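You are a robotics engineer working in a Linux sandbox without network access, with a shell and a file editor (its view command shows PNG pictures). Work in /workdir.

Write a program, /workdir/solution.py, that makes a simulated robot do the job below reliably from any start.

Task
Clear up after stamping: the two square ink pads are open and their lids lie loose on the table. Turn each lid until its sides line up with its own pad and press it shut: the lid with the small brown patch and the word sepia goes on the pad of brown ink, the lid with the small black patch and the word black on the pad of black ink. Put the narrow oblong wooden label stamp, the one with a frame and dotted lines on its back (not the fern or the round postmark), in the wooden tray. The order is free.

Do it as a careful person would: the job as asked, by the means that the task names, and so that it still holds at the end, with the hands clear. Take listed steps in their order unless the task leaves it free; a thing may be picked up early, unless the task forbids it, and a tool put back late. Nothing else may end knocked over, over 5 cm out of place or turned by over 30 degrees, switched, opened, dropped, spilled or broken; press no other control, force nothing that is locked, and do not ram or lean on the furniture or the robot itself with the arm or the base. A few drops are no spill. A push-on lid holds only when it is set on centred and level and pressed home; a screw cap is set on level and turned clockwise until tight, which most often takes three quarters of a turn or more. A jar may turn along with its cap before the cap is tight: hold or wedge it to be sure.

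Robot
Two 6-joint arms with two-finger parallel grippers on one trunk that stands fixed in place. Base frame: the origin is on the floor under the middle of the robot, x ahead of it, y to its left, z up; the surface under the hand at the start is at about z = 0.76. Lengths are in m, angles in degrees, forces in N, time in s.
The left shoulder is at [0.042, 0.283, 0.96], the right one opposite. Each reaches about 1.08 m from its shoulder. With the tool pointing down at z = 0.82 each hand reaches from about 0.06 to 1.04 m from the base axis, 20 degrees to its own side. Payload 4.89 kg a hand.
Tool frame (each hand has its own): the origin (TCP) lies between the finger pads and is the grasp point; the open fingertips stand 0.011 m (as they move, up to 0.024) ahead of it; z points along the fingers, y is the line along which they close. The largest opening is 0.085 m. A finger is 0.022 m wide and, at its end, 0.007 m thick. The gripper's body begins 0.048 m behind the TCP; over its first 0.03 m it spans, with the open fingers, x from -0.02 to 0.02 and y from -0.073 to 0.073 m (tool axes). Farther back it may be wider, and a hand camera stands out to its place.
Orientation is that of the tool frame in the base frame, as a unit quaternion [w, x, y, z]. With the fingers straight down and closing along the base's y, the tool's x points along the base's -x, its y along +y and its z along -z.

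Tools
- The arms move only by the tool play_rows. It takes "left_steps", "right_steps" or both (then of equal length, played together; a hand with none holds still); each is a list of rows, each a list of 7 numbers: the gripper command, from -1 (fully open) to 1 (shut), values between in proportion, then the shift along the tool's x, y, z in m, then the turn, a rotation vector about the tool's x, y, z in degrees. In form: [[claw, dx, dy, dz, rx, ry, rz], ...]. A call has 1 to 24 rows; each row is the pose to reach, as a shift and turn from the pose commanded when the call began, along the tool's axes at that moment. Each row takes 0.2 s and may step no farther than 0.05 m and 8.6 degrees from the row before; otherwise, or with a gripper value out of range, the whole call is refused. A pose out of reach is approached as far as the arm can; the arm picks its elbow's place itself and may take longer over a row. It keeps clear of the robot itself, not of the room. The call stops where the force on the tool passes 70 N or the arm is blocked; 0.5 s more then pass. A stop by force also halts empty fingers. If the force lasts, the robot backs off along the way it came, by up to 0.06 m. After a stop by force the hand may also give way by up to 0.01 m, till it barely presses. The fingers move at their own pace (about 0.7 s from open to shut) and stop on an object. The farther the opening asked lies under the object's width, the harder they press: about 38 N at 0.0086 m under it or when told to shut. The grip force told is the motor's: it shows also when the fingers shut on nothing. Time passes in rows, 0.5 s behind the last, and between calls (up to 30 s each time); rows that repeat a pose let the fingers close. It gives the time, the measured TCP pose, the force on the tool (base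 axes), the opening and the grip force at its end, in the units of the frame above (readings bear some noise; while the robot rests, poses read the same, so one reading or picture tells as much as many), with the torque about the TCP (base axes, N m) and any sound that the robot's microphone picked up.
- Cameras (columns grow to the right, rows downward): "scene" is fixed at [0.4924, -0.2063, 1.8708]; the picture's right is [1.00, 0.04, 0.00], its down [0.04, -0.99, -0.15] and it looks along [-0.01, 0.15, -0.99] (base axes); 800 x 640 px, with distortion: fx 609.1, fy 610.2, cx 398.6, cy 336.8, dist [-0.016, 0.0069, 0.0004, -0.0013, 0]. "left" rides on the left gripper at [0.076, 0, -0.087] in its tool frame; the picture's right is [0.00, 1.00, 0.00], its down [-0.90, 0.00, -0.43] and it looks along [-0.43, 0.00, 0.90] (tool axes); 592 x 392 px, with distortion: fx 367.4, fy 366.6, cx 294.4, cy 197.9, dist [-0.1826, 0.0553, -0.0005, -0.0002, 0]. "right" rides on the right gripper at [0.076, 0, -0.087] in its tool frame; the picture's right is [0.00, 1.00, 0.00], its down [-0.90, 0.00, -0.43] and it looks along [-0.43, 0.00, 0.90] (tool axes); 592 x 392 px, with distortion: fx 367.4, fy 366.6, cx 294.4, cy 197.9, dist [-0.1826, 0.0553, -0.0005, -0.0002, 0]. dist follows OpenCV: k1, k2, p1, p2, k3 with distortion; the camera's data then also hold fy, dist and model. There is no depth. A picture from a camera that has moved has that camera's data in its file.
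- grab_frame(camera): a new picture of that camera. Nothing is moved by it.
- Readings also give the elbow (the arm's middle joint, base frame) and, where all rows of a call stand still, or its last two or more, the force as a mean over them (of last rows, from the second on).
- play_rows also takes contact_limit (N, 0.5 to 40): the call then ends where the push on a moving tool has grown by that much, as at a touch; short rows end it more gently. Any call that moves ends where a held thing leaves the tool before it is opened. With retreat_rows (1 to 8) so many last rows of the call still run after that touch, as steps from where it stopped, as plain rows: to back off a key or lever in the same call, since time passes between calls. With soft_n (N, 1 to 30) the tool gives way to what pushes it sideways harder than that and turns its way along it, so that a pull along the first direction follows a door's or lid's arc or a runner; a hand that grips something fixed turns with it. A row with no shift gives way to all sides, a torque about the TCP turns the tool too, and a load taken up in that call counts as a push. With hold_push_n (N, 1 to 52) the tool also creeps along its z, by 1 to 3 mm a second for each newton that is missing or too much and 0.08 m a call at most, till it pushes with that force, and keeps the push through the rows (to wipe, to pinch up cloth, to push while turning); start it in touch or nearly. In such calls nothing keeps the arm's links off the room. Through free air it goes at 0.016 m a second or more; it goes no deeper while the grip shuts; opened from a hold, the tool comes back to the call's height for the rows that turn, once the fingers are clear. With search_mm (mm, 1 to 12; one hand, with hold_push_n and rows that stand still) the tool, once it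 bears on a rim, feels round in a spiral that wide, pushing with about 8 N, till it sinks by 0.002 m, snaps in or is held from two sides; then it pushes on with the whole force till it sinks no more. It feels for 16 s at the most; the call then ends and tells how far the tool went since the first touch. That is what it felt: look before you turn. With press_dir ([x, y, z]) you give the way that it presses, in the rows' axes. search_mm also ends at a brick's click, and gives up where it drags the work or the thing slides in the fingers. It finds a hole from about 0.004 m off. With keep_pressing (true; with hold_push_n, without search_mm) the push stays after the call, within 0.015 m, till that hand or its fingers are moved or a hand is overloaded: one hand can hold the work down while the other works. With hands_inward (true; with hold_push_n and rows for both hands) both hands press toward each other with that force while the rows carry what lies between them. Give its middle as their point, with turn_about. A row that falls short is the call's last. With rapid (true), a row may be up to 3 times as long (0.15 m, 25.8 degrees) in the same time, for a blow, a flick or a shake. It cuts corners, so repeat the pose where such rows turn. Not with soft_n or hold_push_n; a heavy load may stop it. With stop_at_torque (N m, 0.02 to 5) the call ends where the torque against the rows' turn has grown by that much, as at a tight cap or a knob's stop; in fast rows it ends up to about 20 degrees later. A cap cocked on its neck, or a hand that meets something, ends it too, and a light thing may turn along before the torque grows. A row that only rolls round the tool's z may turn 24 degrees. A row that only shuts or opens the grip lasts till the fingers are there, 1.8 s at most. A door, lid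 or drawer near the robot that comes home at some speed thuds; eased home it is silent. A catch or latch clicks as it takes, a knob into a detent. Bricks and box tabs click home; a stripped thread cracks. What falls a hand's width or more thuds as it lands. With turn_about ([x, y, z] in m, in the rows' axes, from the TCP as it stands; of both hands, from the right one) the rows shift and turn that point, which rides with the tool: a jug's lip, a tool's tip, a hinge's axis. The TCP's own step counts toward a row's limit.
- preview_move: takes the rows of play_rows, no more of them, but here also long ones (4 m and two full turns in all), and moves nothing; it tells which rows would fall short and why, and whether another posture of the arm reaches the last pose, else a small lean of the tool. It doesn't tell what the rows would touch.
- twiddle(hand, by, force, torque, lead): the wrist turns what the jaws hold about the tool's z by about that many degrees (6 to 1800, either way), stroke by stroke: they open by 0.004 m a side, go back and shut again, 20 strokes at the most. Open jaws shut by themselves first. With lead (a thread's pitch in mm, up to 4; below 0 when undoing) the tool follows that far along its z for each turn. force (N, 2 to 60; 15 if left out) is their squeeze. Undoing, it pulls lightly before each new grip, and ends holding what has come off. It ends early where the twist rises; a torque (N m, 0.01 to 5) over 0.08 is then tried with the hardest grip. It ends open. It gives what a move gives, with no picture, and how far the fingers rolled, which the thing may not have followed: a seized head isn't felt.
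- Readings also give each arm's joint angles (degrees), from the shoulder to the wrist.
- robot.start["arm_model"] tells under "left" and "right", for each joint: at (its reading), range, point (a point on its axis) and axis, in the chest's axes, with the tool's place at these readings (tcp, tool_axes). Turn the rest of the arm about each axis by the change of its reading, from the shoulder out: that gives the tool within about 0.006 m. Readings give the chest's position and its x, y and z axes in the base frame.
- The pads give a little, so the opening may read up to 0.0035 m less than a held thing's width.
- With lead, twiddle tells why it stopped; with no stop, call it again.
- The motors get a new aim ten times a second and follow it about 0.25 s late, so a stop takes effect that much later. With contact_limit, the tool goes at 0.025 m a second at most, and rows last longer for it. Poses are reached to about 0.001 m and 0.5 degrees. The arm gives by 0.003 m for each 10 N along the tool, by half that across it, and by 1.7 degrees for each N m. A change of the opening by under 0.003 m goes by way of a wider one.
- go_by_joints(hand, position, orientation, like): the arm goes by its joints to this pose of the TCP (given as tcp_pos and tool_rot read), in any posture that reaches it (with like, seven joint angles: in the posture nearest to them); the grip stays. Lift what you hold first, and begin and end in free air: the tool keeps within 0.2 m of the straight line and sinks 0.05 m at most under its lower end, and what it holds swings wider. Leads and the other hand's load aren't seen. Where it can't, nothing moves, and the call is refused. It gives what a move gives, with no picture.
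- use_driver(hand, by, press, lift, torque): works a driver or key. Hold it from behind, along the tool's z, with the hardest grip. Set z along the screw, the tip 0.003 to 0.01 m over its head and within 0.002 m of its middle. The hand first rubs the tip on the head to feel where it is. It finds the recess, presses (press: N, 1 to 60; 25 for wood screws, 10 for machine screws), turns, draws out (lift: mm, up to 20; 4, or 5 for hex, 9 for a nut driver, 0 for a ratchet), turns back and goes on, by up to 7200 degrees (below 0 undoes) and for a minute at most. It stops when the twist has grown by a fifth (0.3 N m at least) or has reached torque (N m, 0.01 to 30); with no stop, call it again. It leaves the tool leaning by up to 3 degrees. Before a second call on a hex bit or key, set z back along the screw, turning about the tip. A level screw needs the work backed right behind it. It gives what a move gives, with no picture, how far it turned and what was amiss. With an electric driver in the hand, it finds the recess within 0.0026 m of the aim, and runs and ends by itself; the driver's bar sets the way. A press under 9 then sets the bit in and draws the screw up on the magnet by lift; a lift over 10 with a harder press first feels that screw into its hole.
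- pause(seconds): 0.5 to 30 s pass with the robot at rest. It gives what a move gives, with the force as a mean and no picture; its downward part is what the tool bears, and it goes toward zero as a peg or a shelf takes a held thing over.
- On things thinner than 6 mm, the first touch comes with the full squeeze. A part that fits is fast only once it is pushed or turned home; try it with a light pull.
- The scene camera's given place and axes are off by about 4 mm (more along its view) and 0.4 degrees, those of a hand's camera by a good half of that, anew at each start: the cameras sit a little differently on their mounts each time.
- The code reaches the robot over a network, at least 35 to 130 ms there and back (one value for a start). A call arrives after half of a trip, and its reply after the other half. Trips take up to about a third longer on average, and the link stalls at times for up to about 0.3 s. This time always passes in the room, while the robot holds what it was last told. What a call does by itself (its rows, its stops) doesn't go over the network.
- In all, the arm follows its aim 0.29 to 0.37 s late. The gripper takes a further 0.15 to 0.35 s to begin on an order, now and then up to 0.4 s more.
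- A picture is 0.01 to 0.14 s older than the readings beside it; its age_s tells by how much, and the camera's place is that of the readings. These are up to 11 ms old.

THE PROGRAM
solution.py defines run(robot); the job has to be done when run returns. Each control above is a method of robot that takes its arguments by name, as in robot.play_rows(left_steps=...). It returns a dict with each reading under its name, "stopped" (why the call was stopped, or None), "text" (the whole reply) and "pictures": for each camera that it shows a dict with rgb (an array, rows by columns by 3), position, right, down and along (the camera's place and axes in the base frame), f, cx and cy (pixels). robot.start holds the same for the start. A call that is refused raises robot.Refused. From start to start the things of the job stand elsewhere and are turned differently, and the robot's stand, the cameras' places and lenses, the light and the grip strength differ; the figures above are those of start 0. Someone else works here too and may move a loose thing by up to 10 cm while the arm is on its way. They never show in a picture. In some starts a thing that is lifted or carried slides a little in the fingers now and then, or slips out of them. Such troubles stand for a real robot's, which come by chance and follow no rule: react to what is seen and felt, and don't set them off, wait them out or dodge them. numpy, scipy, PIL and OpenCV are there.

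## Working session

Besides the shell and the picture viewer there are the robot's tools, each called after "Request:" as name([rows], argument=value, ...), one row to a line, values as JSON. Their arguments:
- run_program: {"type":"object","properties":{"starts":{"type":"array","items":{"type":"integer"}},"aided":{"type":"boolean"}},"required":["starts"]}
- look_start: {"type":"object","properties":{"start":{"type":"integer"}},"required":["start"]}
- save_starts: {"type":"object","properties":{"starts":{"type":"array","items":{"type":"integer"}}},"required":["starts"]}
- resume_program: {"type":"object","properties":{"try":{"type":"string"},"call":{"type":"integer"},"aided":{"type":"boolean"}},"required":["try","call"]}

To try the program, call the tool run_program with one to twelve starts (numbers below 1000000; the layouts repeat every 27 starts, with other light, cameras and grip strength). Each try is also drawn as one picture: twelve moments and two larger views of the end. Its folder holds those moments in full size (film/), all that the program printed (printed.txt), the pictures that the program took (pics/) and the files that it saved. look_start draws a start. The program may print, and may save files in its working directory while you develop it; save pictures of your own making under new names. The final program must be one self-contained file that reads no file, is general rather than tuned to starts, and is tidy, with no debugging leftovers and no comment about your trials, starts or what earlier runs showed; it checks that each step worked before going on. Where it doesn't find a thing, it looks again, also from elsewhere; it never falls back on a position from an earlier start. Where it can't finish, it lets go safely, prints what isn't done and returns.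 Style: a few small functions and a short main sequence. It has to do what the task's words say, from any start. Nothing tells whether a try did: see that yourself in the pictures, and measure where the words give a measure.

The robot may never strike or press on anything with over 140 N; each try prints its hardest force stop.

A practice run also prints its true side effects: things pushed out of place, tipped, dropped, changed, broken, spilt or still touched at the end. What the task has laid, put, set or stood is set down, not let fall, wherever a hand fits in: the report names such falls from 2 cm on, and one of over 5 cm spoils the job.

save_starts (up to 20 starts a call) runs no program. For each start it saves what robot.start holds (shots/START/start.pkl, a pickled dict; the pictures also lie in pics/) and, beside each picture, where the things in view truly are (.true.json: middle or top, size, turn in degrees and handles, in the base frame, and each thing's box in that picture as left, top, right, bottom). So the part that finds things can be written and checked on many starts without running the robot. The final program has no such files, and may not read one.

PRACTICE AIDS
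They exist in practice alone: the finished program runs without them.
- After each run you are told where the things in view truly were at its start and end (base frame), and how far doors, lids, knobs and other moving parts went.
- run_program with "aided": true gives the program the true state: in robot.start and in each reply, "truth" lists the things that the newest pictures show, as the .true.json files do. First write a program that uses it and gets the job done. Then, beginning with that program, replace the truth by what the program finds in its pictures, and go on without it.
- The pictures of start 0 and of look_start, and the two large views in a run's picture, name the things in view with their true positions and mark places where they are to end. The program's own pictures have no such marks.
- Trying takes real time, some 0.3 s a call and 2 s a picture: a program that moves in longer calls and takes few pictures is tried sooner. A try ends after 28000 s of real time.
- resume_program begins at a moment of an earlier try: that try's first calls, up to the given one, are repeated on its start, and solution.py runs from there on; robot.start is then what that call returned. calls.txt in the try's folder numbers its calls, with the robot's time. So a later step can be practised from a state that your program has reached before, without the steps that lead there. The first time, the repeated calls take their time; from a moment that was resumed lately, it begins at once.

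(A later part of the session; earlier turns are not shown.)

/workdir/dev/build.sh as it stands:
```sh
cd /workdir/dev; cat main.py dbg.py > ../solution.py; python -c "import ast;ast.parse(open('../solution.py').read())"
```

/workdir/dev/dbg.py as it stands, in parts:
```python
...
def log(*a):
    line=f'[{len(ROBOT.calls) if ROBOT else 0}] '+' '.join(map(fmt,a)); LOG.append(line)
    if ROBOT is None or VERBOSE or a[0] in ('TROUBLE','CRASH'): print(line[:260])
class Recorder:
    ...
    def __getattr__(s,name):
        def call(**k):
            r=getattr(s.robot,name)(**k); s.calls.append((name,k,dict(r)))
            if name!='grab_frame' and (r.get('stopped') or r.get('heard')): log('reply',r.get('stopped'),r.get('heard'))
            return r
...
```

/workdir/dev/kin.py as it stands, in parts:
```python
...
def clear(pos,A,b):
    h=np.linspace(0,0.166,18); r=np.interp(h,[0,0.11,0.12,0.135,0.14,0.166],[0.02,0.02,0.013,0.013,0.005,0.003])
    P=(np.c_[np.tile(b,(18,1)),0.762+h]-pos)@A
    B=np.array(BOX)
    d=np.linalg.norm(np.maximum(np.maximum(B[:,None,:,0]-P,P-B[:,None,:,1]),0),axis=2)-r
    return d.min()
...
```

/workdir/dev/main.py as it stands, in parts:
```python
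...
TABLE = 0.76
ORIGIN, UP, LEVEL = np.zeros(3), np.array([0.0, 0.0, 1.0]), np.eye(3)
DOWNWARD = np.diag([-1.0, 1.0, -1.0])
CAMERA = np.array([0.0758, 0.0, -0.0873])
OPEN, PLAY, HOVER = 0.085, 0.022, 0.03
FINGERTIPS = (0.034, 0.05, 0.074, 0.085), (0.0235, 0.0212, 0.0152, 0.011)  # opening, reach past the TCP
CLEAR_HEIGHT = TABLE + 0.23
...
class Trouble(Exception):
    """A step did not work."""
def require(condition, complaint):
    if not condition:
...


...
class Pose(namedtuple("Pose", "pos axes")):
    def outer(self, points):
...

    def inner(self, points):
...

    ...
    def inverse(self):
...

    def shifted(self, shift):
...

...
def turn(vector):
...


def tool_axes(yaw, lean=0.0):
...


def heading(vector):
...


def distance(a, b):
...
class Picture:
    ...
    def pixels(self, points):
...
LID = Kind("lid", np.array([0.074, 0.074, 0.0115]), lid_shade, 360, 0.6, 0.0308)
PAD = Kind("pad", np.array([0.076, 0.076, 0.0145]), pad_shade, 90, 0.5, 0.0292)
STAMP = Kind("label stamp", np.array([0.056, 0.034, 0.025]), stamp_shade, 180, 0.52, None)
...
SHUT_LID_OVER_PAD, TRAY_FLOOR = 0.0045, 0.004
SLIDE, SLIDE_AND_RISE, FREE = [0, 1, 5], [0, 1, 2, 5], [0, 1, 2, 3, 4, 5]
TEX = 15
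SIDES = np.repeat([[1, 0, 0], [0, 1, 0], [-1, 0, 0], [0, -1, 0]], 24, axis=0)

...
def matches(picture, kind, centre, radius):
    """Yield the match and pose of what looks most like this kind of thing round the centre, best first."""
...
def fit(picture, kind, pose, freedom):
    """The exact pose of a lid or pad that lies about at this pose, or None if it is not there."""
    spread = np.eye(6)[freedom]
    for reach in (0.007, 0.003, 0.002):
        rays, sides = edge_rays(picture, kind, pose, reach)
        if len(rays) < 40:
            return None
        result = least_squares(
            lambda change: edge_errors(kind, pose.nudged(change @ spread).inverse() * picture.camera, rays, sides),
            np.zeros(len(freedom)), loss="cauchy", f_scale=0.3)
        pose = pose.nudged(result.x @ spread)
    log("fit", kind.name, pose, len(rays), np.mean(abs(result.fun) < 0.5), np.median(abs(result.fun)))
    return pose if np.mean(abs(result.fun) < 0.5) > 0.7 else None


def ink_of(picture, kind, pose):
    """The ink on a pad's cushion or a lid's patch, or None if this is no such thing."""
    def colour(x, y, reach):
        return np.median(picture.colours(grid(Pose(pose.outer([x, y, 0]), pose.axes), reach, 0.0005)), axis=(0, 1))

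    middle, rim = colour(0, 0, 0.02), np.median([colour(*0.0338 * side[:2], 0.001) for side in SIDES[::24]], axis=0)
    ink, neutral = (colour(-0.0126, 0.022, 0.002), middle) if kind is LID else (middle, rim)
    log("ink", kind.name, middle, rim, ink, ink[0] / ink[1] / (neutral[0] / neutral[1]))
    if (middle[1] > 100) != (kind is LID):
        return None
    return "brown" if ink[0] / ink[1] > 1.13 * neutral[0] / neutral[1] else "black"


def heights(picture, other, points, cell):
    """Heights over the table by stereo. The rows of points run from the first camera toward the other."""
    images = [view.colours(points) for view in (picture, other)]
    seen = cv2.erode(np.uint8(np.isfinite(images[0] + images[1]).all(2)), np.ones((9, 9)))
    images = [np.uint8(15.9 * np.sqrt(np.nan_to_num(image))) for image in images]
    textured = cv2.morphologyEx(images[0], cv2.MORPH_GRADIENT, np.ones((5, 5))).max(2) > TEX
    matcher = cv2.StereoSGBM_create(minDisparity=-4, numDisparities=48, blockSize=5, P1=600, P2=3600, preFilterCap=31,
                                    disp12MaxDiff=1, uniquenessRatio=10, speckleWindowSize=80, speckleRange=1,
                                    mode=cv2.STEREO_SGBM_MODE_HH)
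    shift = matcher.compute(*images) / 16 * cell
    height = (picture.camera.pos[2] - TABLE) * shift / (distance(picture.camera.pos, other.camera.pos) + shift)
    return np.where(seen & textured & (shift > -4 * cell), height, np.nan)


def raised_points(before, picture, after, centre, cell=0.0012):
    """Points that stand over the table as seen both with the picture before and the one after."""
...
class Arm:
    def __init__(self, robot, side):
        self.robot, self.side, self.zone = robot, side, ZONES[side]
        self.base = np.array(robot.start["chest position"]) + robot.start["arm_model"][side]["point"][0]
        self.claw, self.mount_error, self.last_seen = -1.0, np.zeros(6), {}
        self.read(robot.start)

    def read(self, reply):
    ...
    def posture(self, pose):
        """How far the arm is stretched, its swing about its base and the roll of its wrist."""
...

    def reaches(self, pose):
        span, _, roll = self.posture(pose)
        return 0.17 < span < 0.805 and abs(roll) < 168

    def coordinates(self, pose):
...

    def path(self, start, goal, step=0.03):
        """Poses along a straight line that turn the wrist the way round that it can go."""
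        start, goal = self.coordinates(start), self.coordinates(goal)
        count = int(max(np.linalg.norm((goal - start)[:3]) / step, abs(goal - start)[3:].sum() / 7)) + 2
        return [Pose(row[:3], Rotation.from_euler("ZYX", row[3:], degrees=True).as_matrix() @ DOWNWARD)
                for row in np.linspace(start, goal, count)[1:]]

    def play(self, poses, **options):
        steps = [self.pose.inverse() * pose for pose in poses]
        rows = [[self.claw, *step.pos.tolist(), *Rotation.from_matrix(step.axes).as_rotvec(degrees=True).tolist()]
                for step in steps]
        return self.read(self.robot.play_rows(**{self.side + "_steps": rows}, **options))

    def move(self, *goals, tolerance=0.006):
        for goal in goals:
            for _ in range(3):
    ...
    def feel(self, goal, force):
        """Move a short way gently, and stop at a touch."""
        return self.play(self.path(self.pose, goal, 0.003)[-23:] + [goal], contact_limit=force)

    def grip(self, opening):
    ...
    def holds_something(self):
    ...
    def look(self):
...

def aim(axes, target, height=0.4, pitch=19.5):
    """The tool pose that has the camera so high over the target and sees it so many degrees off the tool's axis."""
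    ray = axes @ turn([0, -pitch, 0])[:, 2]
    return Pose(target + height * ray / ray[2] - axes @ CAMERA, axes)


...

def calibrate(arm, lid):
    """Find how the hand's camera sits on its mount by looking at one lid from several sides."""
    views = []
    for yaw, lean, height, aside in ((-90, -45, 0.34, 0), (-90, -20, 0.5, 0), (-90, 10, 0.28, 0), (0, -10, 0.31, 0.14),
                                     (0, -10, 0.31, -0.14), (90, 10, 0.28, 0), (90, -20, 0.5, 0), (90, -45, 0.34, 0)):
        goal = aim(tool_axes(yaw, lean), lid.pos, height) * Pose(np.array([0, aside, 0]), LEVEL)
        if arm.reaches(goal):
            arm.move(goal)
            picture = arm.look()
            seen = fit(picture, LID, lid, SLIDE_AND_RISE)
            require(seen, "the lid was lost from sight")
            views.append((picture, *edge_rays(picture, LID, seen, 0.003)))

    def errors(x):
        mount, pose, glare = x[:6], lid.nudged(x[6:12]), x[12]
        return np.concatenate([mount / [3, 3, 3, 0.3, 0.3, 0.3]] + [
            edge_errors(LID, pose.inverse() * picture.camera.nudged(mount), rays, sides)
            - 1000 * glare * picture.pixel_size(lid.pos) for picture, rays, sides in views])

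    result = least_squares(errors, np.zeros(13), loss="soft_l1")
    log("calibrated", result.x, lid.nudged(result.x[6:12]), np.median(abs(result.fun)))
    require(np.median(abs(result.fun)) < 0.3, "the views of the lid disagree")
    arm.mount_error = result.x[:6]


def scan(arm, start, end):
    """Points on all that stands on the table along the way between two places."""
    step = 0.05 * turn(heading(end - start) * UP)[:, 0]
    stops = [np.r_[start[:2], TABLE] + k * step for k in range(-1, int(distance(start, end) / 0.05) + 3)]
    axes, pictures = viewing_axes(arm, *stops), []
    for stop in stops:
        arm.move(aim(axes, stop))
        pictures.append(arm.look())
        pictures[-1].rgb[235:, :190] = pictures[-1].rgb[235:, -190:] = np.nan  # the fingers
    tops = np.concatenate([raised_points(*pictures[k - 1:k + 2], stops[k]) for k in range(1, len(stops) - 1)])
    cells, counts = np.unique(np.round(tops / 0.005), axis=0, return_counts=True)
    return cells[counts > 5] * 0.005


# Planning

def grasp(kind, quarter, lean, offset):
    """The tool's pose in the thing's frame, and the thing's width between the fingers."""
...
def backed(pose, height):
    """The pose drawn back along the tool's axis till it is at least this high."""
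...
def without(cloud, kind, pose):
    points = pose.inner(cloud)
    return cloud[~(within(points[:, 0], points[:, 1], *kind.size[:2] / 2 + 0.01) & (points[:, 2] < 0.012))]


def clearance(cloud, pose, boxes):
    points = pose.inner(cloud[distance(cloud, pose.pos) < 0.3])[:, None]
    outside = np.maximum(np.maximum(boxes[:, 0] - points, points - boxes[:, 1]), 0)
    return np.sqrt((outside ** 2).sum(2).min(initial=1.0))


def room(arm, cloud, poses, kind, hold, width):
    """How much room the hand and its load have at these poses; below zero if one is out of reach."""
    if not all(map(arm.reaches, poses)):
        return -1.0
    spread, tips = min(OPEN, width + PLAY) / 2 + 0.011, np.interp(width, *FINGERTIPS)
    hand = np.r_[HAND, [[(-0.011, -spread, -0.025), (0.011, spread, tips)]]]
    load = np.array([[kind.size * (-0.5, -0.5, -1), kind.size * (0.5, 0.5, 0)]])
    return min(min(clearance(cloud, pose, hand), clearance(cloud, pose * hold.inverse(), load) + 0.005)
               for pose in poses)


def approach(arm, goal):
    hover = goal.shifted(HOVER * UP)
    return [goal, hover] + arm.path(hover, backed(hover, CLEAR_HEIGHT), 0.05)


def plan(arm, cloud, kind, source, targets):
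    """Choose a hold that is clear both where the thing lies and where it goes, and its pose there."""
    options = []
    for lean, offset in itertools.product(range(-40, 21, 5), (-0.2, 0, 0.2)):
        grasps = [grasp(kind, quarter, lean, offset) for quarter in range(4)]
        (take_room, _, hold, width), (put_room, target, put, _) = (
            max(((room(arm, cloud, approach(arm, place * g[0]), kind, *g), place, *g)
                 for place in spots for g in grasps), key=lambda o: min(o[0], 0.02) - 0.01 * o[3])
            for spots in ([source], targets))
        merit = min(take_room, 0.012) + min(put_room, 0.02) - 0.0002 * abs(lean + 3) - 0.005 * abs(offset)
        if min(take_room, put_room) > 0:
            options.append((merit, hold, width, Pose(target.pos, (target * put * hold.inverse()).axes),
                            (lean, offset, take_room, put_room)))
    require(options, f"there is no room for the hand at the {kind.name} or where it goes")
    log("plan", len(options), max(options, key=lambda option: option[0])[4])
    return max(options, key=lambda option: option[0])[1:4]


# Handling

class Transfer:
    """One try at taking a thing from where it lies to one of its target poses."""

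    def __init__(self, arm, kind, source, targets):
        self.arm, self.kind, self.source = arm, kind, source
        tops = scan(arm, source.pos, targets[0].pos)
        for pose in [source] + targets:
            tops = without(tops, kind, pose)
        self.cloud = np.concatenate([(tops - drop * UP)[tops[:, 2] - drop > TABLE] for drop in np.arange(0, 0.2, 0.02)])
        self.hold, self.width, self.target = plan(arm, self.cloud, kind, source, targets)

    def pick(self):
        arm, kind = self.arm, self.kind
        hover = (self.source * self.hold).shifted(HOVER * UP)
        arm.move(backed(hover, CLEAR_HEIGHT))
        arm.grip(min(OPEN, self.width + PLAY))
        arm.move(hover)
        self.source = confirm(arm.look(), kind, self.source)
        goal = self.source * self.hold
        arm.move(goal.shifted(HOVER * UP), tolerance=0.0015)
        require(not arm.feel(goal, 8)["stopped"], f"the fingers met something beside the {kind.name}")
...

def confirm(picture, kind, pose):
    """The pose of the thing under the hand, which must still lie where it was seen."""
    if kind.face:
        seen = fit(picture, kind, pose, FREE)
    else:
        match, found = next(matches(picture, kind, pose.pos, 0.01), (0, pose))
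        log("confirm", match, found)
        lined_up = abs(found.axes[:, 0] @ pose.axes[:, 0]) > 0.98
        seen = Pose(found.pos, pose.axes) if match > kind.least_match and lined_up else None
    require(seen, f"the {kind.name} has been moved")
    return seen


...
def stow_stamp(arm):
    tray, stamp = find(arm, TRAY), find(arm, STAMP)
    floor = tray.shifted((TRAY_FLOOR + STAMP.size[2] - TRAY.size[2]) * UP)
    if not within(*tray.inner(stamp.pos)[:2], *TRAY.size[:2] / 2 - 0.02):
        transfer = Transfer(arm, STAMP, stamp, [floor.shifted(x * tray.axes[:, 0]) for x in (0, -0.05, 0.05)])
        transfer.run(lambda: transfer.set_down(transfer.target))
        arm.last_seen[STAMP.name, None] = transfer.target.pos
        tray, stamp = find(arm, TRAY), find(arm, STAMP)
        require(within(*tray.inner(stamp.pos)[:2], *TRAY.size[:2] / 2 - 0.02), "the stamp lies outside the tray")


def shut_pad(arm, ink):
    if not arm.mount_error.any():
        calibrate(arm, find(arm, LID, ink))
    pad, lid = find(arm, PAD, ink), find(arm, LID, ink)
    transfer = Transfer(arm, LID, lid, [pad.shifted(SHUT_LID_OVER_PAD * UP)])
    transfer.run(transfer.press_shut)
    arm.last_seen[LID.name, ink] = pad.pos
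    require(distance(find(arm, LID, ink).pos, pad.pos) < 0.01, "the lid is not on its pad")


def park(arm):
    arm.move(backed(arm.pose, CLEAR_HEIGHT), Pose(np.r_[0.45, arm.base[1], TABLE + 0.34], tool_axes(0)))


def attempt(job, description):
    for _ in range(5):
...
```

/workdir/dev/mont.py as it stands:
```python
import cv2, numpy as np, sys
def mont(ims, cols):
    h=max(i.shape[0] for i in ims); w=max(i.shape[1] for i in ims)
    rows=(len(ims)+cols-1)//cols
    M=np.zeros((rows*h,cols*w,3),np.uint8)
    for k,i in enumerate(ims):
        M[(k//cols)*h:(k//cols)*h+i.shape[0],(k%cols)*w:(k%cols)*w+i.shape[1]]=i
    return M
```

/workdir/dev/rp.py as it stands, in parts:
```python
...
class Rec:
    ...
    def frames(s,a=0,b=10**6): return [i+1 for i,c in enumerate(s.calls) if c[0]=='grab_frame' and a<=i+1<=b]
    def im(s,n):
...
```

```bash
cd /workdir/dev; python - <<'E'
s=open('main.py').read()
def rep(a,b,n=1):
    global s
    assert s.count(a)>=1,a
    s=s.replace(a,b)
rep("OPEN, PLAY, HOVER = 0.085, 0.022, 0.03","OPEN, PLAY, HOVER = 0.085, 0.022, 0.04")
rep("pad_shade, 90, 0.5, 0.0292","pad_shade, 90, 0.5, 0.029")
rep("TEX = 15\n",""); rep("> TEX","> 12")
rep('loss="cauchy", f_scale=0.3','loss="cauchy", f_scale=0.5')
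rep("abs(result.fun) < 0.5","abs(result.fun) < 1")
a=s.index("    middle, rim = colour(0, 0, 0.02)"); b=s.index("def heights(")
s=s[:a]+'''    middle, rim = colour(0, 0, 0.02), np.median([colour(*0.0338 * side[:2], 0.001) for side in SIDES[::24]], axis=0)
    ink, neutral = (colour(-0.0126, 0.022, 0.002), middle) if kind is LID else (middle, rim)
    log("ink", kind.name, middle, rim, ink)
    red, green, blue = ink / neutral
    if green < 0.8 or kind is PAD:
        return "brown" if 2 * red > 1.13 * (green + blue) else "black"


'''+s[b:]
a=s.index("    def path(self"); b=s.index("    def play(self")
s=s[:a]+'''    def path(self, start, goal, step=0.03):
        """Poses from start to goal that turn the wrist the way round that it can go; bowed only to stay in reach."""
        first, last = self.coordinates(start), self.coordinates(goal)
        outward = np.r_[turn(heading(start.pos + goal.pos - 2 * self.base) * UP)[:, 0], 0, 0, 0]
        for bow in (0, -0.04, 0.04, -0.08, 0.08, -0.15, 0.15, 0):
            length = np.linalg.norm(goal.pos - start.pos) + 3 * abs(bow)
            shares = np.linspace(0, 1, int(max(length / step, abs(last - first)[3:].sum() / 7)) + 2)[1:, None]
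            rows = first + shares * (last - first) + bow * np.sin(np.pi * shares) * outward
            turns = Rotation.from_euler("ZYX", rows[:, 3:], degrees=True).as_matrix() @ DOWNWARD
            poses = list(map(Pose, rows[:, :3], turns))
            if all(self.reaches(pose, 0.006) for pose in poses):
                break
        return poses

'''+s[b:]
rep('''    def reaches(self, pose):
        span, _, roll = self.posture(pose)
        return 0.17 < span < 0.805 and abs(roll) < 168''','''    def reaches(self, pose, leeway=0.0):
        span, _, roll = self.posture(pose)
        return 0.17 - leeway < span < 0.803 + leeway and abs(roll) < 168 + 1000 * leeway''')
rep('''        return self.play(self.path(self.pose, goal, 0.003)[-23:] + [goal], contact_limit=force)''',
'''        way = [Pose(pos, goal.axes) for pos in np.linspace(self.pose.pos, goal.pos, 13)[1:]]
        return self.play(way + [goal], contact_limit=force)''')
rep("self.claw, self.mount_error, self.last_seen = -1.0, np.zeros(6), {}","self.claw, self.mount_error, self.last_seen, self.bumps = -1.0, np.zeros(6), {}, np.zeros((0, 3))")
a=s.index("def aim("); b=s.index("def calibrate(")
s=s[:a]+'''def aim(axes, target, height, pitch=22):
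    """The tool pose that has the camera so high over the target and sees it so many degrees off the tool's axis."""
    ray = axes @ turn([0, -pitch, 0])[:, 2]
    return Pose(target + height * ray / ray[2] - axes @ CAMERA, axes)


def viewpoints(arm, targets, height):
    """Tool poses within reach, all turned alike, that look down on the targets most steeply."""
    roll = arm.posture(arm.pose)[2]

    def cost(option):
        return abs(option[1] + 22) + 0.1 * abs(arm.posture(aim(tool_axes(*option), targets[0], height))[2] - roll)

    for option in sorted(itertools.product(range(-180, 180, 15), range(-50, 21, 10)), key=cost):
        poses = [aim(tool_axes(*option), target, height) for target in targets]
        if all(map(arm.reaches, poses)):
            return poses
    raise Trouble("the camera cannot be brought over the place")


def spot(arm, kind, ink, place):
    """Look down on a place and return the thing's pose if it lies near."""
    arm.move(*viewpoints(arm, [np.r_[place[:2], TABLE]], 0.4))
    picture = arm.look()
    for match, pose in matches(picture, kind, place, 0.15):
        log("match", kind.name, match, pose)
        if match < kind.least_match:
            return None
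        if kind is LID:
            pose = fit(picture, kind, pose, SLIDE_AND_RISE) or fit(picture, kind, pose, FREE)
        if kind is PAD:
            pose = fit(picture, kind, pose, SLIDE)
        if pose and (not ink or ink_of(picture, kind, pose) == ink):
            return pose


def places(arm, kind, ink):
    """Where to look: where the thing was last, where the scene camera suggests, then all over the arm's zone."""
    if (kind.name, ink) in arm.last_seen:
        yield arm.last_seen[kind.name, ink].pos
    low, high = arm.zone
    scene = Picture(arm.robot.grab_frame(camera="scene")["pictures"]["scene"])
    guesses = (pose.pos for _, pose in matches(scene, kind, (low + high) / 2, distance(low, high) / 2))
    yield from itertools.islice((at for at in guesses if np.all((low < at[:2]) & (at[:2] < high))), 3)
    yield from map(np.array, itertools.product(*(np.arange(a + 0.1, b, 0.2) for a, b in zip(low, high))))


def find(arm, kind, ink=None):
    for place in places(arm, kind, ink):
        pose = spot(arm, kind, ink, place)
        if pose and distance(pose.pos, place) > 0.06:
            pose = spot(arm, kind, ink, pose.pos)
        if pose:
            arm.last_seen[kind.name, ink] = pose
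            return pose
    raise Trouble(f"the {kind.name} was not found")


'''+s[b:]
a=s.index("def scan("); b=s.index("# Planning")
s=s[:a]+'''def scan(arm, start, end, step=0.06):
    """Points on top of all that stands on the table along the way between two places."""
    way = step * turn(heading(end - start) * UP)[:, 0]
    stops = [np.r_[end[:2], TABLE] - k * way for k in range(int(distance(start, end) / step) + 2, -2, -1)]
    pictures = []
    for pose in viewpoints(arm, stops, 0.46):
        arm.move(pose)
        pictures.append(arm.look())
        pictures[-1].rgb[235:, :190] = pictures[-1].rgb[235:, -190:] = np.nan  # the fingers
    tops = np.concatenate([raised_points(*pictures[k - 1:k + 2], stops[k]) for k in range(1, len(stops) - 1)])
    cells, counts = np.unique(np.round(tops / 0.005), axis=0, return_counts=True)
    return cells[counts > 3] * 0.005


'''+s[b:]
rep("*kind.size[:2] / 2 + 0.01)","*kind.size[:2] / 2 + 0.008)")
a=s.index("def clearance("); b=s.index("def room(")
s=s[:a]+'''def clearance(cloud, pose, boxes):
    """The least gap between the cloud and the boxes. Only tall things make it negative: low ones can be felt for."""
    cloud = cloud[distance(cloud, pose.pos) < 0.3]
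    points = pose.inner(cloud)[:, None]
    gaps = np.linalg.norm(np.maximum(np.maximum(boxes[:, 0] - points, points - boxes[:, 1]), 0), axis=2)
    return (gaps.min(1) + np.where(cloud[:, 2] < TABLE + 0.04, 0.001, -0.003)).min(initial=1.0)


'''+s[b:]
rep("clearance(cloud, pose * hold.inverse(), load) + 0.005)","clearance(cloud, pose * hold.inverse(), load))")
a=s.index("def approach("); b=s.index("def plan(")
s=s[:a]+'''def approach(arm, goal):
    hover = goal.shifted(HOVER * UP)
    return [goal, hover] + arm.path(hover, backed(hover, CLEAR_HEIGHT), 0.05)


def peek(goal, shut):
    """The tool pose beside the hover from which the camera sees the pad past the lid in the fingers."""
    far_edge = shut.pos + PAD.face * turn(heading(goal.axes[:, 0]) * UP)[:, 0]
    return aim(goal.axes, far_edge, goal.outer(CAMERA)[2] + HOVER - shut.pos[2], 2)


'''+s[b:]
a=s.index("def plan("); b=s.index("def confirm(")
s=s[:a]+'''def plan(arm, cloud, kind, source, targets):
    """Choose a hold that is clear both where the thing lies and where it goes, and its pose there."""
    def rate(place, hold, width):
        poses = approach(arm, place * hold)
        if kind is LID and place is not source:
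            poses.append(peek(place * hold, place))
        return room(arm, cloud, poses, kind, hold, width), place, hold, width

    options = []
    for lean, offset in itertools.product(range(-40, 26, 5), (-0.2, 0, 0.2)):
        grasps = [grasp(kind, quarter, lean, offset) for quarter in range(4)]
        (take_room, _, hold, width), (put_room, target, put, _) = (
            max((rate(place, *grip) for place in spots for grip in grasps), key=lambda o: min(o[0], 0.02) - 0.1 * o[3])
            for spots in ([source], targets))
        merit = min(take_room, 0.012) + min(put_room, 0.02) - 0.0002 * abs(lean + 3) - 0.005 * abs(offset)
        if min(take_room, put_room) > 0:
            options.append((merit, hold, width, target * put * hold.inverse(), (lean, offset, take_room, put_room)))
    require(options, f"there is no room for the hand at the {kind.name} or where it goes")
    log("plan", len(options), max(options, key=lambda option: option[0])[4])
    return max(options, key=lambda option: option[0])[1:4]


# Handling

class Transfer:
    """One try at taking a thing from where it lies to one of its target poses."""

    def __init__(self, arm, kind, source, targets):
        self.arm, self.kind, self.source = arm, kind, source
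        tops = scan(arm, source.pos, targets[0].pos)
        for pose in [source] + targets:
            tops = without(tops, kind, pose)
        columns = [tops[tops[:, 2] - drop > TABLE] - drop * UP for drop in np.arange(0, 0.2, 0.02)]
        self.cloud = np.concatenate(columns + [tops[tops[:, 2] > TABLE + 0.08] + 0.025 * UP, arm.bumps])
        self.hold, self.width, self.target = plan(arm, self.cloud, kind, source, targets)
        self.opening = min(OPEN, self.width + PLAY)

    def room(self, poses):
        return room(self.arm, self.cloud, poses, self.kind, self.hold, self.width)

    def pick(self):
        arm, kind = self.arm, self.kind
        hover = (self.source * self.hold).shifted(HOVER * UP)
        arm.move(backed(hover, CLEAR_HEIGHT))
        arm.grip(self.opening)
        arm.move(hover)
        self.source = confirm(arm.look(), kind, self.source)
        goal = self.source * self.hold
        arm.move(goal.shifted(HOVER * UP), tolerance=0.0015)
        if arm.feel(goal, 8)["stopped"]:
            arm.bumps = np.r_[arm.bumps, arm.pose.outer([(0, side * self.opening, 0.012) for side in (-0.6, 0.6)])]
            raise Trouble(f"the fingers met something beside the {kind.name}")
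        arm.grip(0)
        log("gripped", arm.gap, arm.pose.pos - goal.pos)
        require(abs(arm.gap - self.width) < 0.005, f"the fingers missed the {kind.name}")

    def carry_over(self, pose):
        """Bring the thing over this pose, at the lowest height at which the way is clear."""
        arm, start, goal = self.arm, self.arm.pose.shifted(HOVER * UP), (pose * self.hold).shifted(HOVER * UP)
        for height in np.linspace(TABLE + 0.06, CLEAR_HEIGHT, 8):
            way = backed(start, height), backed(goal, height)
            if self.room(arm.path(*way)) > min(0.015, 0.8 * self.room(way)):
                break
        log("carry", height)
        arm.move(start, *way, goal)
        require(arm.holds_something(), f"the {self.kind.name} slipped out of the fingers")

    def set_down(self, pose):
        self.carry_over(pose)
        goal = pose * self.hold
        touched = self.arm.feel(goal.shifted(-0.008 * UP), 5)["stopped"]
        log("set down", self.arm.pose.pos - goal.pos)
        require(touched and self.arm.pose.pos[2] < goal.pos[2] + 0.012, f"the {self.kind.name} did not come to rest")

    def measure_hold(self):
        picture = self.arm.look()
        lid = fit(picture, LID, self.arm.pose * self.hold.inverse(), FREE)
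        require(lid, "the lid sits badly in the fingers")
        log("hold change", self.hold * self.arm.pose.inverse() * lid)
        self.hold = lid.inverse() * self.arm.pose
        return picture, lid

    def press_shut(self):
        arm = self.arm
        self.carry_over(self.target)
        arm.move(peek(self.target * self.hold, self.target))
        picture, lid = self.measure_hold()
        corners = lid.outer(list(itertools.product((-0.038, 0.038), (-0.038, 0.038), (0, -LID.size[2]))))
        picture.rgb[max(0, int(picture.pixels(corners)[:, 1].min())):] = np.nan
        pad = fit(picture, PAD, self.target.shifted(-SHUT_LID_OVER_PAD * UP), SLIDE)
        require(pad, "the pad has been moved")
        shut = pad.shifted(SHUT_LID_OVER_PAD * UP)
        arm.move((shut * self.hold).shifted(0.02 * UP))
        self.measure_hold()
        goal = shut * self.hold
        require(self.room([goal]) > -0.002, "the lid has slid too far in the fingers")
        arm.move(goal.shifted(0.014 * UP), tolerance=0.0015)
        for force, depth in ((14, 0.007), (25, 0.011)):
            reply = arm.feel(goal.shifted(-depth * UP), force)
            log("pressed", reply.get("heard"), arm.pose.pos - goal.pos, reply[arm.side + "_ft_force"])
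            if "snap" in str(reply.get("heard")):
                return
            require(abs(arm.pose.pos[2] - goal.pos[2]) < 0.005, "the lid did not meet its pad")
        raise Trouble("the lid did not snap shut")

    def let_go(self):
        arm = self.arm
        arm.grip(self.opening)
        above = arm.pose.shifted(HOVER * UP)
        arm.move(above, backed(above, CLEAR_HEIGHT))
        arm.grip(OPEN)

    def run(self, deliver):
        """Pick the thing up and deliver it; if that fails, put it back."""
        try:
            self.pick()
            try:
                deliver()
            except Trouble as trouble:
                log("abandon", trouble)
                if self.arm.holds_something():
                    self.set_down(self.source)
                else:
                    self.arm.last_seen[self.key] = self.arm.pose
                raise
        finally:
            self.let_go()


'''+s[b:]
rep("def __init__(self, arm, kind, source, targets):\n        self.arm, self.kind, self.source = arm, kind, source","def __init__(self, arm, kind, ink, source, targets):\n        self.arm, self.kind, self.key, self.source = arm, kind, (kind.name, ink), source")
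rep("Transfer(arm, STAMP, stamp,","Transfer(arm, STAMP, None, stamp,")
rep("arm.last_seen[STAMP.name, None] = transfer.target.pos","arm.last_seen[STAMP.name, None] = transfer.target")
a=s.index("def shut_pad("); b=s.index("def park(")
s=s[:a]+'''def shut_pad(arm, ink):
    if not arm.mount_error.any():
        calibrate(arm, find(arm, LID, ink))
    lid, pad = find(arm, LID, ink), arm.last_seen.get((PAD.name, ink))
    if not pad or distance(lid.pos, pad.pos) > 0.07:
        pad = find(arm, PAD, ink)
    transfer = Transfer(arm, LID, ink, lid, [pad.shifted(SHUT_LID_OVER_PAD * UP)])
    transfer.run(transfer.press_shut)
    arm.last_seen[LID.name, ink] = pad
    lid = find(arm, LID, ink)
    log("result", pad.inverse() * lid)
    require(distance(lid.pos, pad.pos) < 0.01, "the lid is not on its pad")


'''+s[b:]
open('main.py','w').write(s)
d=open('dbg.py').read()
d=d.replace("log('reply',r.get('stopped'),r.get('heard'))","log('reply',str(r.get('stopped'))[:70],r.get('heard'))")
open('dbg.py','w').write(d)
E
sh build.sh
```

```text
(no output)
```

Request:
run_program(starts=[0,22,23,24,1,3])

```text
start 0: the program ran to its end; ended at 335 s after 194 calls; force stops 0; side effects: none; picture: runs/011_start0/film.png
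truly, at the start (base frame, m): label rubber stamp middle [0.332, -0.13, 0.772], turned 1.0 degrees; paper tray top [0.355, -0.319, 0.764], turned -142.0 degrees; ink pad middle [0.919, 0.118, 0.769], turned -92.0 degrees; ink pad middle [0.875, 0.013, 0.769], turned 98.0 degrees; heat tool power key middle [0.648, -0.38, 0.805], slid to -0.0 (shut 0.0, open 0.002); music paper slip middle [0.585, -0.19, 0.763]; dotted paper strip middle [0.669, 0.241, 0.763]; heat tool middle [0.656, -0.38, 0.782], turned 180.0 degrees; ink pad lid middle [0.56, 0.1, 0.768], turned -55.0 degrees; felt pen middle [0.602, -0.106, 0.77], turned 87.0 degrees; catalogue page middle [0.741, 0.249, 0.763]; pen cap middle [0.666, -0.11, 0.768], turned 87.0 degrees; mechanical pencil middle [0.648, -0.095, 0.768], turned -5.0 degrees; scoring stylus middle [0.676, 0.031, 0.767], turned -167.0 degrees; bone folder middle [0.614, -0.035, 0.765], turned -155.0 degrees; ink pad lid middle [0.4, 0.07, 0.766], turned -125.0 degrees
truly, at the end (base frame, m): label rubber stamp middle [0.356, -0.32, 0.776], turned 126.0 degrees; paper tray top [0.355, -0.319, 0.764], turned -142.0 degrees; ink pad middle [0.92, 0.117, 0.769], turned -92.0 degrees; ink pad middle [0.875, 0.013, 0.769], turned 98.0 degrees; heat tool power key middle [0.648, -0.38, 0.805], slid to -0.0 (shut 0.0, open 0.002); wooden tray middle [0.355, -0.319, 0.771], turned -142.0 degrees; mug middle [0.6, -0.56, 0.807], turned 110.0 degrees; heat tool middle [0.656, -0.38, 0.782], turned 180.0 degrees; floral pocket blank middle [0.6, 0.585, 0.762]; music paper slip middle [0.585, -0.19, 0.763]; dotted paper strip middle [0.669, 0.241, 0.763]
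truly, parts that move: heat tool power key slides from 0 (shut) to 2 (open) mm: -0 at the start, -0 to -0 on the way, -0 at the end
[30] TROUBLE the label stamp has been moved

start 22: the program ran to its end; ended at 327 s after 176 calls; force stops 0; side effects: none; picture: runs/011_start22/film.png
truly, at the start (base frame, m): label rubber stamp middle [0.4, -0.078, 0.772], turned -82.0 degrees; paper tray top [0.343, -0.449, 0.764], turned -92.0 degrees; ink pad middle [0.84, 0.166, 0.769], turned -121.0 degrees; ink pad middle [0.834, 0.034, 0.769], turned -179.0 degrees; music paper slip middle [0.535, -0.14, 0.763]; catalogue page middle [0.691, 0.299, 0.763]; dotted paper strip middle [0.619, 0.291, 0.763]; heat tool power key middle [0.598, -0.33, 0.805], slid to -0.0 (shut 0.0, open 0.002); felt pen middle [0.552, -0.056, 0.77], turned 87.0 degrees; pen cap middle [0.616, -0.06, 0.768], turned 87.0 degrees; mechanical pencil middle [0.599, -0.045, 0.768], turned -5.0 degrees; heat tool middle [0.606, -0.33, 0.782], turned 180.0 degrees; bone folder middle [0.564, 0.015, 0.765], turned -155.0 degrees; kraft trade card middle [0.854, 0.267, 0.763]; glue stopper pin middle [0.737, 0.133, 0.771], turned -102.0 degrees; clear ballpoint pen middle [0.723, -0.048, 0.766], turned 15.0 degrees
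truly, at the end (base frame, m): label rubber stamp middle [0.346, -0.451, 0.776], turned -4.0 degrees; paper tray top [0.343, -0.449, 0.764], turned -92.0 degrees; ink pad middle [0.84, 0.165, 0.769], turned -121.0 degrees; ink pad middle [0.833, 0.033, 0.769], turned -179.0 degrees; mug middle [0.55, -0.51, 0.807], turned 110.0 degrees; heat tool power key middle [0.598, -0.33, 0.805], slid to -0.0 (shut 0.0, open 0.002); wooden tray middle [0.343, -0.449, 0.771], turned -92.0 degrees; heat tool middle [0.606, -0.33, 0.782], turned 180.0 degrees; dotted paper strip middle [0.619, 0.291, 0.763]; floral pocket blank middle [0.55, 0.635, 0.762]; catalogue page middle [0.691, 0.299, 0.763]; music paper slip middle [0.535, -0.14, 0.763]
truly, parts that move: heat tool power key slides from 0 (shut) to 2 (open) mm: -0 at the start, -0 to -0 on the way, -0 at the end

start 23: the program ran to its end; ended at 609 s after 338 calls; force stops 0; side effects: none; picture: runs/011_start23/film.png
truly, at the start (base frame, m): label rubber stamp middle [0.355, 0.001, 0.772], turned 2.0 degrees; paper tray top [0.362, -0.343, 0.764], turned 18.0 degrees; ink pad middle [0.919, 0.168, 0.769], turned -92.0 degrees; ink pad middle [0.893, 0.046, 0.769], turned 121.0 degrees; heat tool power key middle [0.648, -0.33, 0.805], slid to -0.0 (shut 0.0, open 0.002); heat tool middle [0.656, -0.33, 0.782], turned 180.0 degrees; music paper slip middle [0.585, -0.14, 0.763]; felt pen middle [0.602, -0.056, 0.77], turned 87.0 degrees; dotted paper strip middle [0.669, 0.291, 0.763]; wooden tray middle [0.362, -0.343, 0.771], turned 18.0 degrees; pen cap middle [0.666, -0.06, 0.768], turned 87.0 degrees; ink pad lid middle [0.56, 0.15, 0.768], turned -55.0 degrees; mechanical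 pencil middle [0.649, -0.045, 0.768], turned -5.0 degrees; catalogue page middle [0.741, 0.299, 0.763]; mug middle [0.6, -0.51, 0.807], turned 110.0 degrees; scoring stylus middle [0.676, 0.081, 0.767], turned -167.0 degrees
truly, at the end (base frame, m): label rubber stamp middle [0.417, -0.043, 0.772], turned 3.0 degrees; paper tray top [0.362, -0.343, 0.764], turned 18.0 degrees; ink pad middle [0.919, 0.168, 0.769], turned -92.0 degrees; ink pad middle [0.893, 0.046, 0.769], turned 121.0 degrees; mug middle [0.6, -0.51, 0.807], turned 110.0 degrees; wooden tray middle [0.362, -0.343, 0.771], turned 18.0 degrees; heat tool power key middle [0.648, -0.33, 0.805], slid to -0.0 (shut 0.0, open 0.002); heat tool middle [0.656, -0.33, 0.782], turned 180.0 degrees; dotted paper strip middle [0.669, 0.291, 0.763]; floral pocket blank middle [0.6, 0.635, 0.762]; ink pad lid middle [0.56, 0.15, 0.768], turned -55.0 degrees
truly, parts that move: heat tool power key slides from 0 (shut) to 2 (open) mm: -0 at the start, -0 to -0 on the way, -0 at the end
[34] TROUBLE the label stamp has been moved
[66] TROUBLE the label stamp has been moved
[96] TROUBLE the label stamp has been moved
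[126] TROUBLE the label stamp has been moved
[156] TROUBLE the label stamp has been moved
Not done: putting the label stamp in the tray (the label stamp has been moved).
[179] TROUBLE the views of the lid disagree
[188] TROUBLE the lid was lost from sight
[206] TROUBLE the views of the lid disagree
[225] TROUBLE the views of the lid disagree
[244] TROUBLE the views of the lid disagree
Not done: shutting the pad of black ink (the views of the lid disagree).
[264] TROUBLE the views of the lid disagree
[282] TROUBLE the views of the lid disagree
[300] TROUBLE the views of the lid disagree
[318] TROUBLE the views of the lid disagree
[336] TROUBLE the views of the lid disagree
Not done: shutting the pad of brown ink (the views of the lid disagree).

start 24: the program ran to its end; ended at 298 s after 169 calls; force stops 0; side effects: none; picture: runs/011_start24/film.png
truly, at the start (base frame, m): label rubber stamp middle [0.244, 0.162, 0.772], turned 178.0 degrees; paper tray top [0.33, -0.166, 0.764], turned 26.0 degrees; ink pad middle [0.845, 0.169, 0.769], turned 24.0 degrees; ink pad middle [0.84, 0.049, 0.769], turned 103.0 degrees; music paper slip middle [0.535, -0.14, 0.763]; heat tool power key middle [0.598, -0.33, 0.805], slid to -0.0 (shut 0.0, open 0.002); pen cap middle [0.616, -0.06, 0.768], turned 87.0 degrees; heat tool middle [0.606, -0.33, 0.782], turned 180.0 degrees; felt pen middle [0.552, -0.056, 0.77], turned 87.0 degrees; mechanical pencil middle [0.599, -0.045, 0.768], turned -5.0 degrees; clear ballpoint pen middle [0.723, -0.048, 0.766], turned 15.0 degrees; rose patterned paper middle [0.741, -0.082, 0.763]; glue bottle middle [0.75, 0.007, 0.845], turned -90.0 degrees; bone folder middle [0.564, 0.015, 0.765], turned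 -155.0 degrees; dotted paper strip middle [0.619, 0.291, 0.763]; catalogue page middle [0.691, 0.299, 0.763]
truly, at the end (base frame, m): label rubber stamp middle [0.244, 0.162, 0.772], turned 178.0 degrees; paper tray top [0.33, -0.166, 0.764], turned 26.0 degrees; ink pad middle [0.846, 0.168, 0.769], turned 25.0 degrees; ink pad middle [0.84, 0.05, 0.769], turned 103.0 degrees; mug middle [0.55, -0.51, 0.807], turned 110.0 degrees; heat tool power key middle [0.598, -0.33, 0.805], slid to -0.0 (shut 0.0, open 0.002); heat tool middle [0.606, -0.33, 0.782], turned 180.0 degrees; dotted paper strip middle [0.619, 0.291, 0.763]; catalogue page middle [0.691, 0.299, 0.763]; wooden tray middle [0.33, -0.166, 0.771], turned 26.0 degrees; music paper slip middle [0.535, -0.14, 0.763]
truly, parts that move: heat tool power key slides from 0 (shut) to 2 (open) mm: -0 at the start, -0 to -0 on the way, -0 at the end
[11] TROUBLE the arm could not get there
[18] TROUBLE the arm could not get there
[25] TROUBLE the arm could not get there
[32] TROUBLE the arm could not get there
[39] TROUBLE the arm could not get there
Not done: putting the label stamp in the tray (the arm could not get there).

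start 1: the program ran to its end; ended at 308 s after 176 calls; force stops 0; side effects: none; picture: runs/011_start1/film.png
truly, at the start (base frame, m): label rubber stamp middle [0.387, -0.074, 0.772], turned -138.0 degrees; paper tray top [0.347, -0.371, 0.764], turned -25.0 degrees; ink pad middle [0.881, 0.093, 0.769], turned -84.0 degrees; ink pad middle [0.898, -0.012, 0.769], turned -85.0 degrees; heat tool power key middle [0.648, -0.38, 0.805], slid to -0.0 (shut 0.0, open 0.002); heat tool middle [0.656, -0.38, 0.782], turned 180.0 degrees; dotted paper strip middle [0.669, 0.241, 0.763]; music paper slip middle [0.585, -0.19, 0.763]; catalogue page middle [0.741, 0.249, 0.763]; pen cap middle [0.666, -0.11, 0.768], turned 87.0 degrees; rose patterned paper middle [0.791, -0.132, 0.763]; clear ballpoint pen middle [0.773, -0.098, 0.766], turned 15.0 degrees; mechanical pencil middle [0.648, -0.095, 0.768], turned -5.0 degrees; glue bottle middle [0.8, -0.043, 0.845], turned -90.0 degrees; felt pen middle [0.602, -0.106, 0.77], turned 87.0 degrees; ink blotted slip middle [0.935, -0.212, 0.762]
truly, at the end (base frame, m): label rubber stamp middle [0.346, -0.371, 0.776], turned 156.0 degrees; paper tray top [0.347, -0.371, 0.764], turned -25.0 degrees; ink pad middle [0.881, 0.092, 0.769], turned -84.0 degrees; ink pad middle [0.898, -0.012, 0.769], turned -85.0 degrees; wooden tray middle [0.347, -0.371, 0.771], turned -25.0 degrees; heat tool power key middle [0.648, -0.38, 0.805], slid to -0.0 (shut 0.0, open 0.002); mug middle [0.6, -0.56, 0.807], turned 110.0 degrees; heat tool middle [0.656, -0.38, 0.782], turned 180.0 degrees; floral pocket blank middle [0.6, 0.585, 0.762]; music paper slip middle [0.585, -0.19, 0.763]; dotted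 paper strip middle [0.669, 0.241, 0.763]
truly, parts that move: heat tool power key slides from 0 (shut) to 2 (open) mm: -0 at the start, -0 to -0 on the way, -0 at the end

start 3: the program ran to its end; ended at 473 s after 285 calls; force stops 0; side effects: none; picture: runs/011_start3/film.png
truly, at the start (base frame, m): label rubber stamp middle [0.354, -0.018, 0.772], turned 138.0 degrees; paper tray top [0.352, -0.359, 0.764], turned 50.0 degrees; ink pad middle [0.919, 0.168, 0.769], turned -92.0 degrees; ink pad middle [0.889, 0.062, 0.769], turned 80.0 degrees; dotted paper strip middle [0.669, 0.291, 0.763]; music paper slip middle [0.585, -0.14, 0.763]; catalogue page middle [0.741, 0.299, 0.763]; felt pen middle [0.602, -0.056, 0.77], turned 87.0 degrees; heat tool power key middle [0.648, -0.33, 0.805], slid to -0.0 (shut 0.0, open 0.002); ink pad lid middle [0.56, 0.15, 0.768], turned -55.0 degrees; mechanical pencil middle [0.649, -0.045, 0.768], turned -5.0 degrees; pen cap middle [0.666, -0.06, 0.768], turned 87.0 degrees; heat tool middle [0.656, -0.33, 0.782], turned 180.0 degrees; bone folder middle [0.614, 0.015, 0.765], turned -155.0 degrees; scoring stylus middle [0.676, 0.081, 0.767], turned -167.0 degrees; glue stopper pin middle [0.787, 0.133, 0.771], turned -102.0 degrees
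truly, at the end (base frame, m): label rubber stamp middle [0.354, -0.018, 0.772], turned 138.0 degrees; paper tray top [0.352, -0.359, 0.764], turned 50.0 degrees; ink pad middle [0.918, 0.168, 0.769], turned -92.0 degrees; ink pad middle [0.89, 0.061, 0.769], turned 80.0 degrees; mug middle [0.6, -0.51, 0.807], turned 110.0 degrees; wooden tray middle [0.352, -0.359, 0.771], turned 50.0 degrees; heat tool power key middle [0.648, -0.33, 0.805], slid to -0.0 (shut 0.0, open 0.002); heat tool middle [0.656, -0.33, 0.782], turned 180.0 degrees; dotted paper strip middle [0.669, 0.291, 0.763]; floral pocket blank middle [0.6, 0.635, 0.762]
truly, parts that move: heat tool power key slides from 0 (shut) to 2 (open) mm: -0 at the start, -0 to -0 on the way, -0 at the end
[34] TROUBLE the label stamp has been moved
[64] TROUBLE the label stamp has been moved
[94] TROUBLE the label stamp has been moved
[124] TROUBLE the label stamp has been moved
[154] TROUBLE the label stamp has been moved
Not done: putting the label stamp in the tray (the label stamp has been moved).
```

```bash
cd /workdir; grep -E "confirm|plan|match label" runs/011_start{0,3,23}/log.txt | cut -c6-150 | head -24; grep -E "miss" runs/011_start24/log.txt | head -4 | cut -c1-200;  grep -E "calibrated|fit lid" runs/011_start23/log.txt | head -11 | cut -c1-200; cd dev; cat > t2.py <<'E'
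from rp import *
R=Rec('011_start24'); print(R.calls[8][2]['text'][-500:], R.calls[8][2]['right_joint angles'])
ims=[Rec('011_start3').im(30),Rec('011_start23').im(62)]
R=Rec('011_start23'); ims+=[R.im(n) for n in R.frames(160,179)[1:5]]
cv2.imwrite('m0.png',mont(ims,2))
E
python t2.py
```

```text
011_start0/log.txt:[8] match label stamp 0.788 (0.3337 -0.1315 0.7850 | 0.0 0.0 0.0)
011_start0/log.txt:[22] plan 42 (-5 0 0.022 0.026)
011_start0/log.txt:[26] confirm 0.147 (0.3337 -0.1409 0.7850 | 0.0 0.0 0.0)
011_start0/log.txt:[34] match label stamp 0.696 (0.2672 -0.1694 0.7850 | 0.0 0.0 0.0)
011_start0/log.txt:[36] match label stamp 0.738 (0.2662 -0.1704 0.7850 | 0.0 0.0 0.0)
011_start0/log.txt:[48] plan 42 (-5 0 0.001 0.053)
011_start0/log.txt:[52] confirm 0.606 (0.2645 -0.1713 0.7850 | 0.0 0.0 0.0)
011_start0/log.txt:[68] match label stamp 0.600 (0.3573 -0.3190 0.7850 | 126.0 0.0 0.0)
011_start0/log.txt:[112] plan 23 (10 0 0.053 0.014)
011_start0/log.txt:[165] plan 22 (-10 -0.200 0.010 0.023)
011_start3/log.txt:[8] match label stamp 0.669 (0.3542 -0.0184 0.7850 | 138.0 0.0 0.0)
011_start3/log.txt:[26] plan 42 (-5 0 0.056 0.025)
011_start3/log.txt:[30] confirm 0.307 (0.3576 -0.0209 0.7850 | 138.0 0.0 0.0)
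011_start3/log.txt:[38] match label stamp 0.735 (0.3542 -0.0184 0.7850 | 138.0 0.0 0.0)
011_start3/log.txt:[56] plan 42 (-5 0 0.058 0.026)
011_start3/log.txt:[60] confirm 0.312 (0.3576 -0.0209 0.7850 | 141.0 0.0 0.0)
011_start3/log.txt:[68] match label stamp 0.708 (0.3542 -0.0184 0.7850 | 138.0 0.0 0.0)
011_start3/log.txt:[86] plan 42 (-5 0 0.056 0.026)
011_start3/log.txt:[90] confirm 0.305 (0.3576 -0.0209 0.7850 | 141.0 0.0 0.0)
011_start3/log.txt:[98] match label stamp 0.724 (0.3542 -0.0184 0.7850 | 138.0 0.0 0.0)
011_start3/log.txt:[116] plan 42 (-5 0 0.058 0.025)
011_start3/log.txt:[120] confirm 0.302 (0.3568 -0.0209 0.7850 | 138.0 0.0 0.0)
011_start3/log.txt:[128] match label stamp 0.685 (0.3542 -0.0184 0.7850 | 138.0 0.0 0.0)
011_start3/log.txt:[146] plan 42 (-5 0 0.141 0.025)
[9] miss 0.031 (0.2382 0.2577 1.1120 | -135.0 -20.0 -180.0) (0.2470 0.2338 1.0936 | -135.0 -20.1 -180.0) (0.784 62.193 -16.212)
[10] miss 0.032 (0.2382 0.2577 1.1120 | -135.0 -20.0 -180.0) (0.2473 0.2335 1.0936 | -135.0 -20.2 180.0) (0.784 62.193 -16.212)
[11] miss 0.032 (0.2382 0.2577 1.1120 | -135.0 -20.0 -180.0) (0.2472 0.2335 1.0936 | -135.0 -20.2 180.0) (0.784 62.193 -16.212)
[16] miss 0.031 (0.2394 0.2580 1.1120 | -135.0 -20.0 -180.0) (0.2461 0.2350 1.0929 | -135.3 -19.8 -179.9) (0.785 62.126 -16.148)
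[161] fit lid (0.3986 0.1241 0.7740 | -124.9 0.0 0.0) 96 1.000 0.055
[163] fit lid (0.5573 0.1533 0.7765 | -54.9 0.0 0.0) 96 1.000 0.063
[165] fit lid (0.5622 0.1528 0.7782 | -54.9 0.0 0.0) 96 1.000 0.061
[167] fit lid (0.5629 0.1550 0.7782 | -54.9 0.0 0.0) 96 1.000 0.060
[169] fit lid (0.5616 0.1542 0.7726 | -54.8 0.0 0.0) 96 1.000 0.044
[171] fit lid (0.5563 0.1502 0.7736 | -54.8 0.0 0.0) 96 1.000 0.043
[173] fit lid (0.5555 0.1506 0.7760 | -54.9 0.0 0.0) 96 1.000 0.045
[175] fit lid (0.5552 0.1519 0.7729 | -54.8 0.0 0.0) 96 0.979 0.091
[177] fit lid (0.5543 0.1513 0.7764 | -55.0 0.0 0.0) 96 0.948 0.159
[179] fit lid (0.5592 0.1465 0.7782 | -55.0 0.0 0.0) 96 1.000 0.046
[179] calibrated [ 2.0937  5.2582  1.3924  0.2155 -0.5685  0.0932  3.8759  0.621  -1.0128 -0.2426  0.427  -0.105  -0.0103] (0.5600 0.1505 0.7755 | -55.0 0.4 -0.2) 0.685

right_ft_torque: [-0.02, -0.01, 0.06]
right_finger_gap: 0.0852
right_grasp_force: 0.0
right_joint angles: [60.7, 37.7, 0.0, 43.8, 62.0, 84.7, 14.8]
right_elbow: [0.1798, -0.1903, 1.2981]
right hand out of reach, approached as far as the arm can: row 3 (row 3: the arm would meet the other arm; short by 0.006 m and 0.0 degrees)
right joints allow a turn about the tool's z of: [160.0, -190.0]
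chest position: [0.0, 0.0002, 0.96]
chest axes: [[1.0, 0.0, 0.0], [0.0, 1.0, -0.0001], [0.0, 0.0001, 1.0]] [60.7, 37.7, 0.0, 43.8, 62.0, 84.7, 14.8]
```

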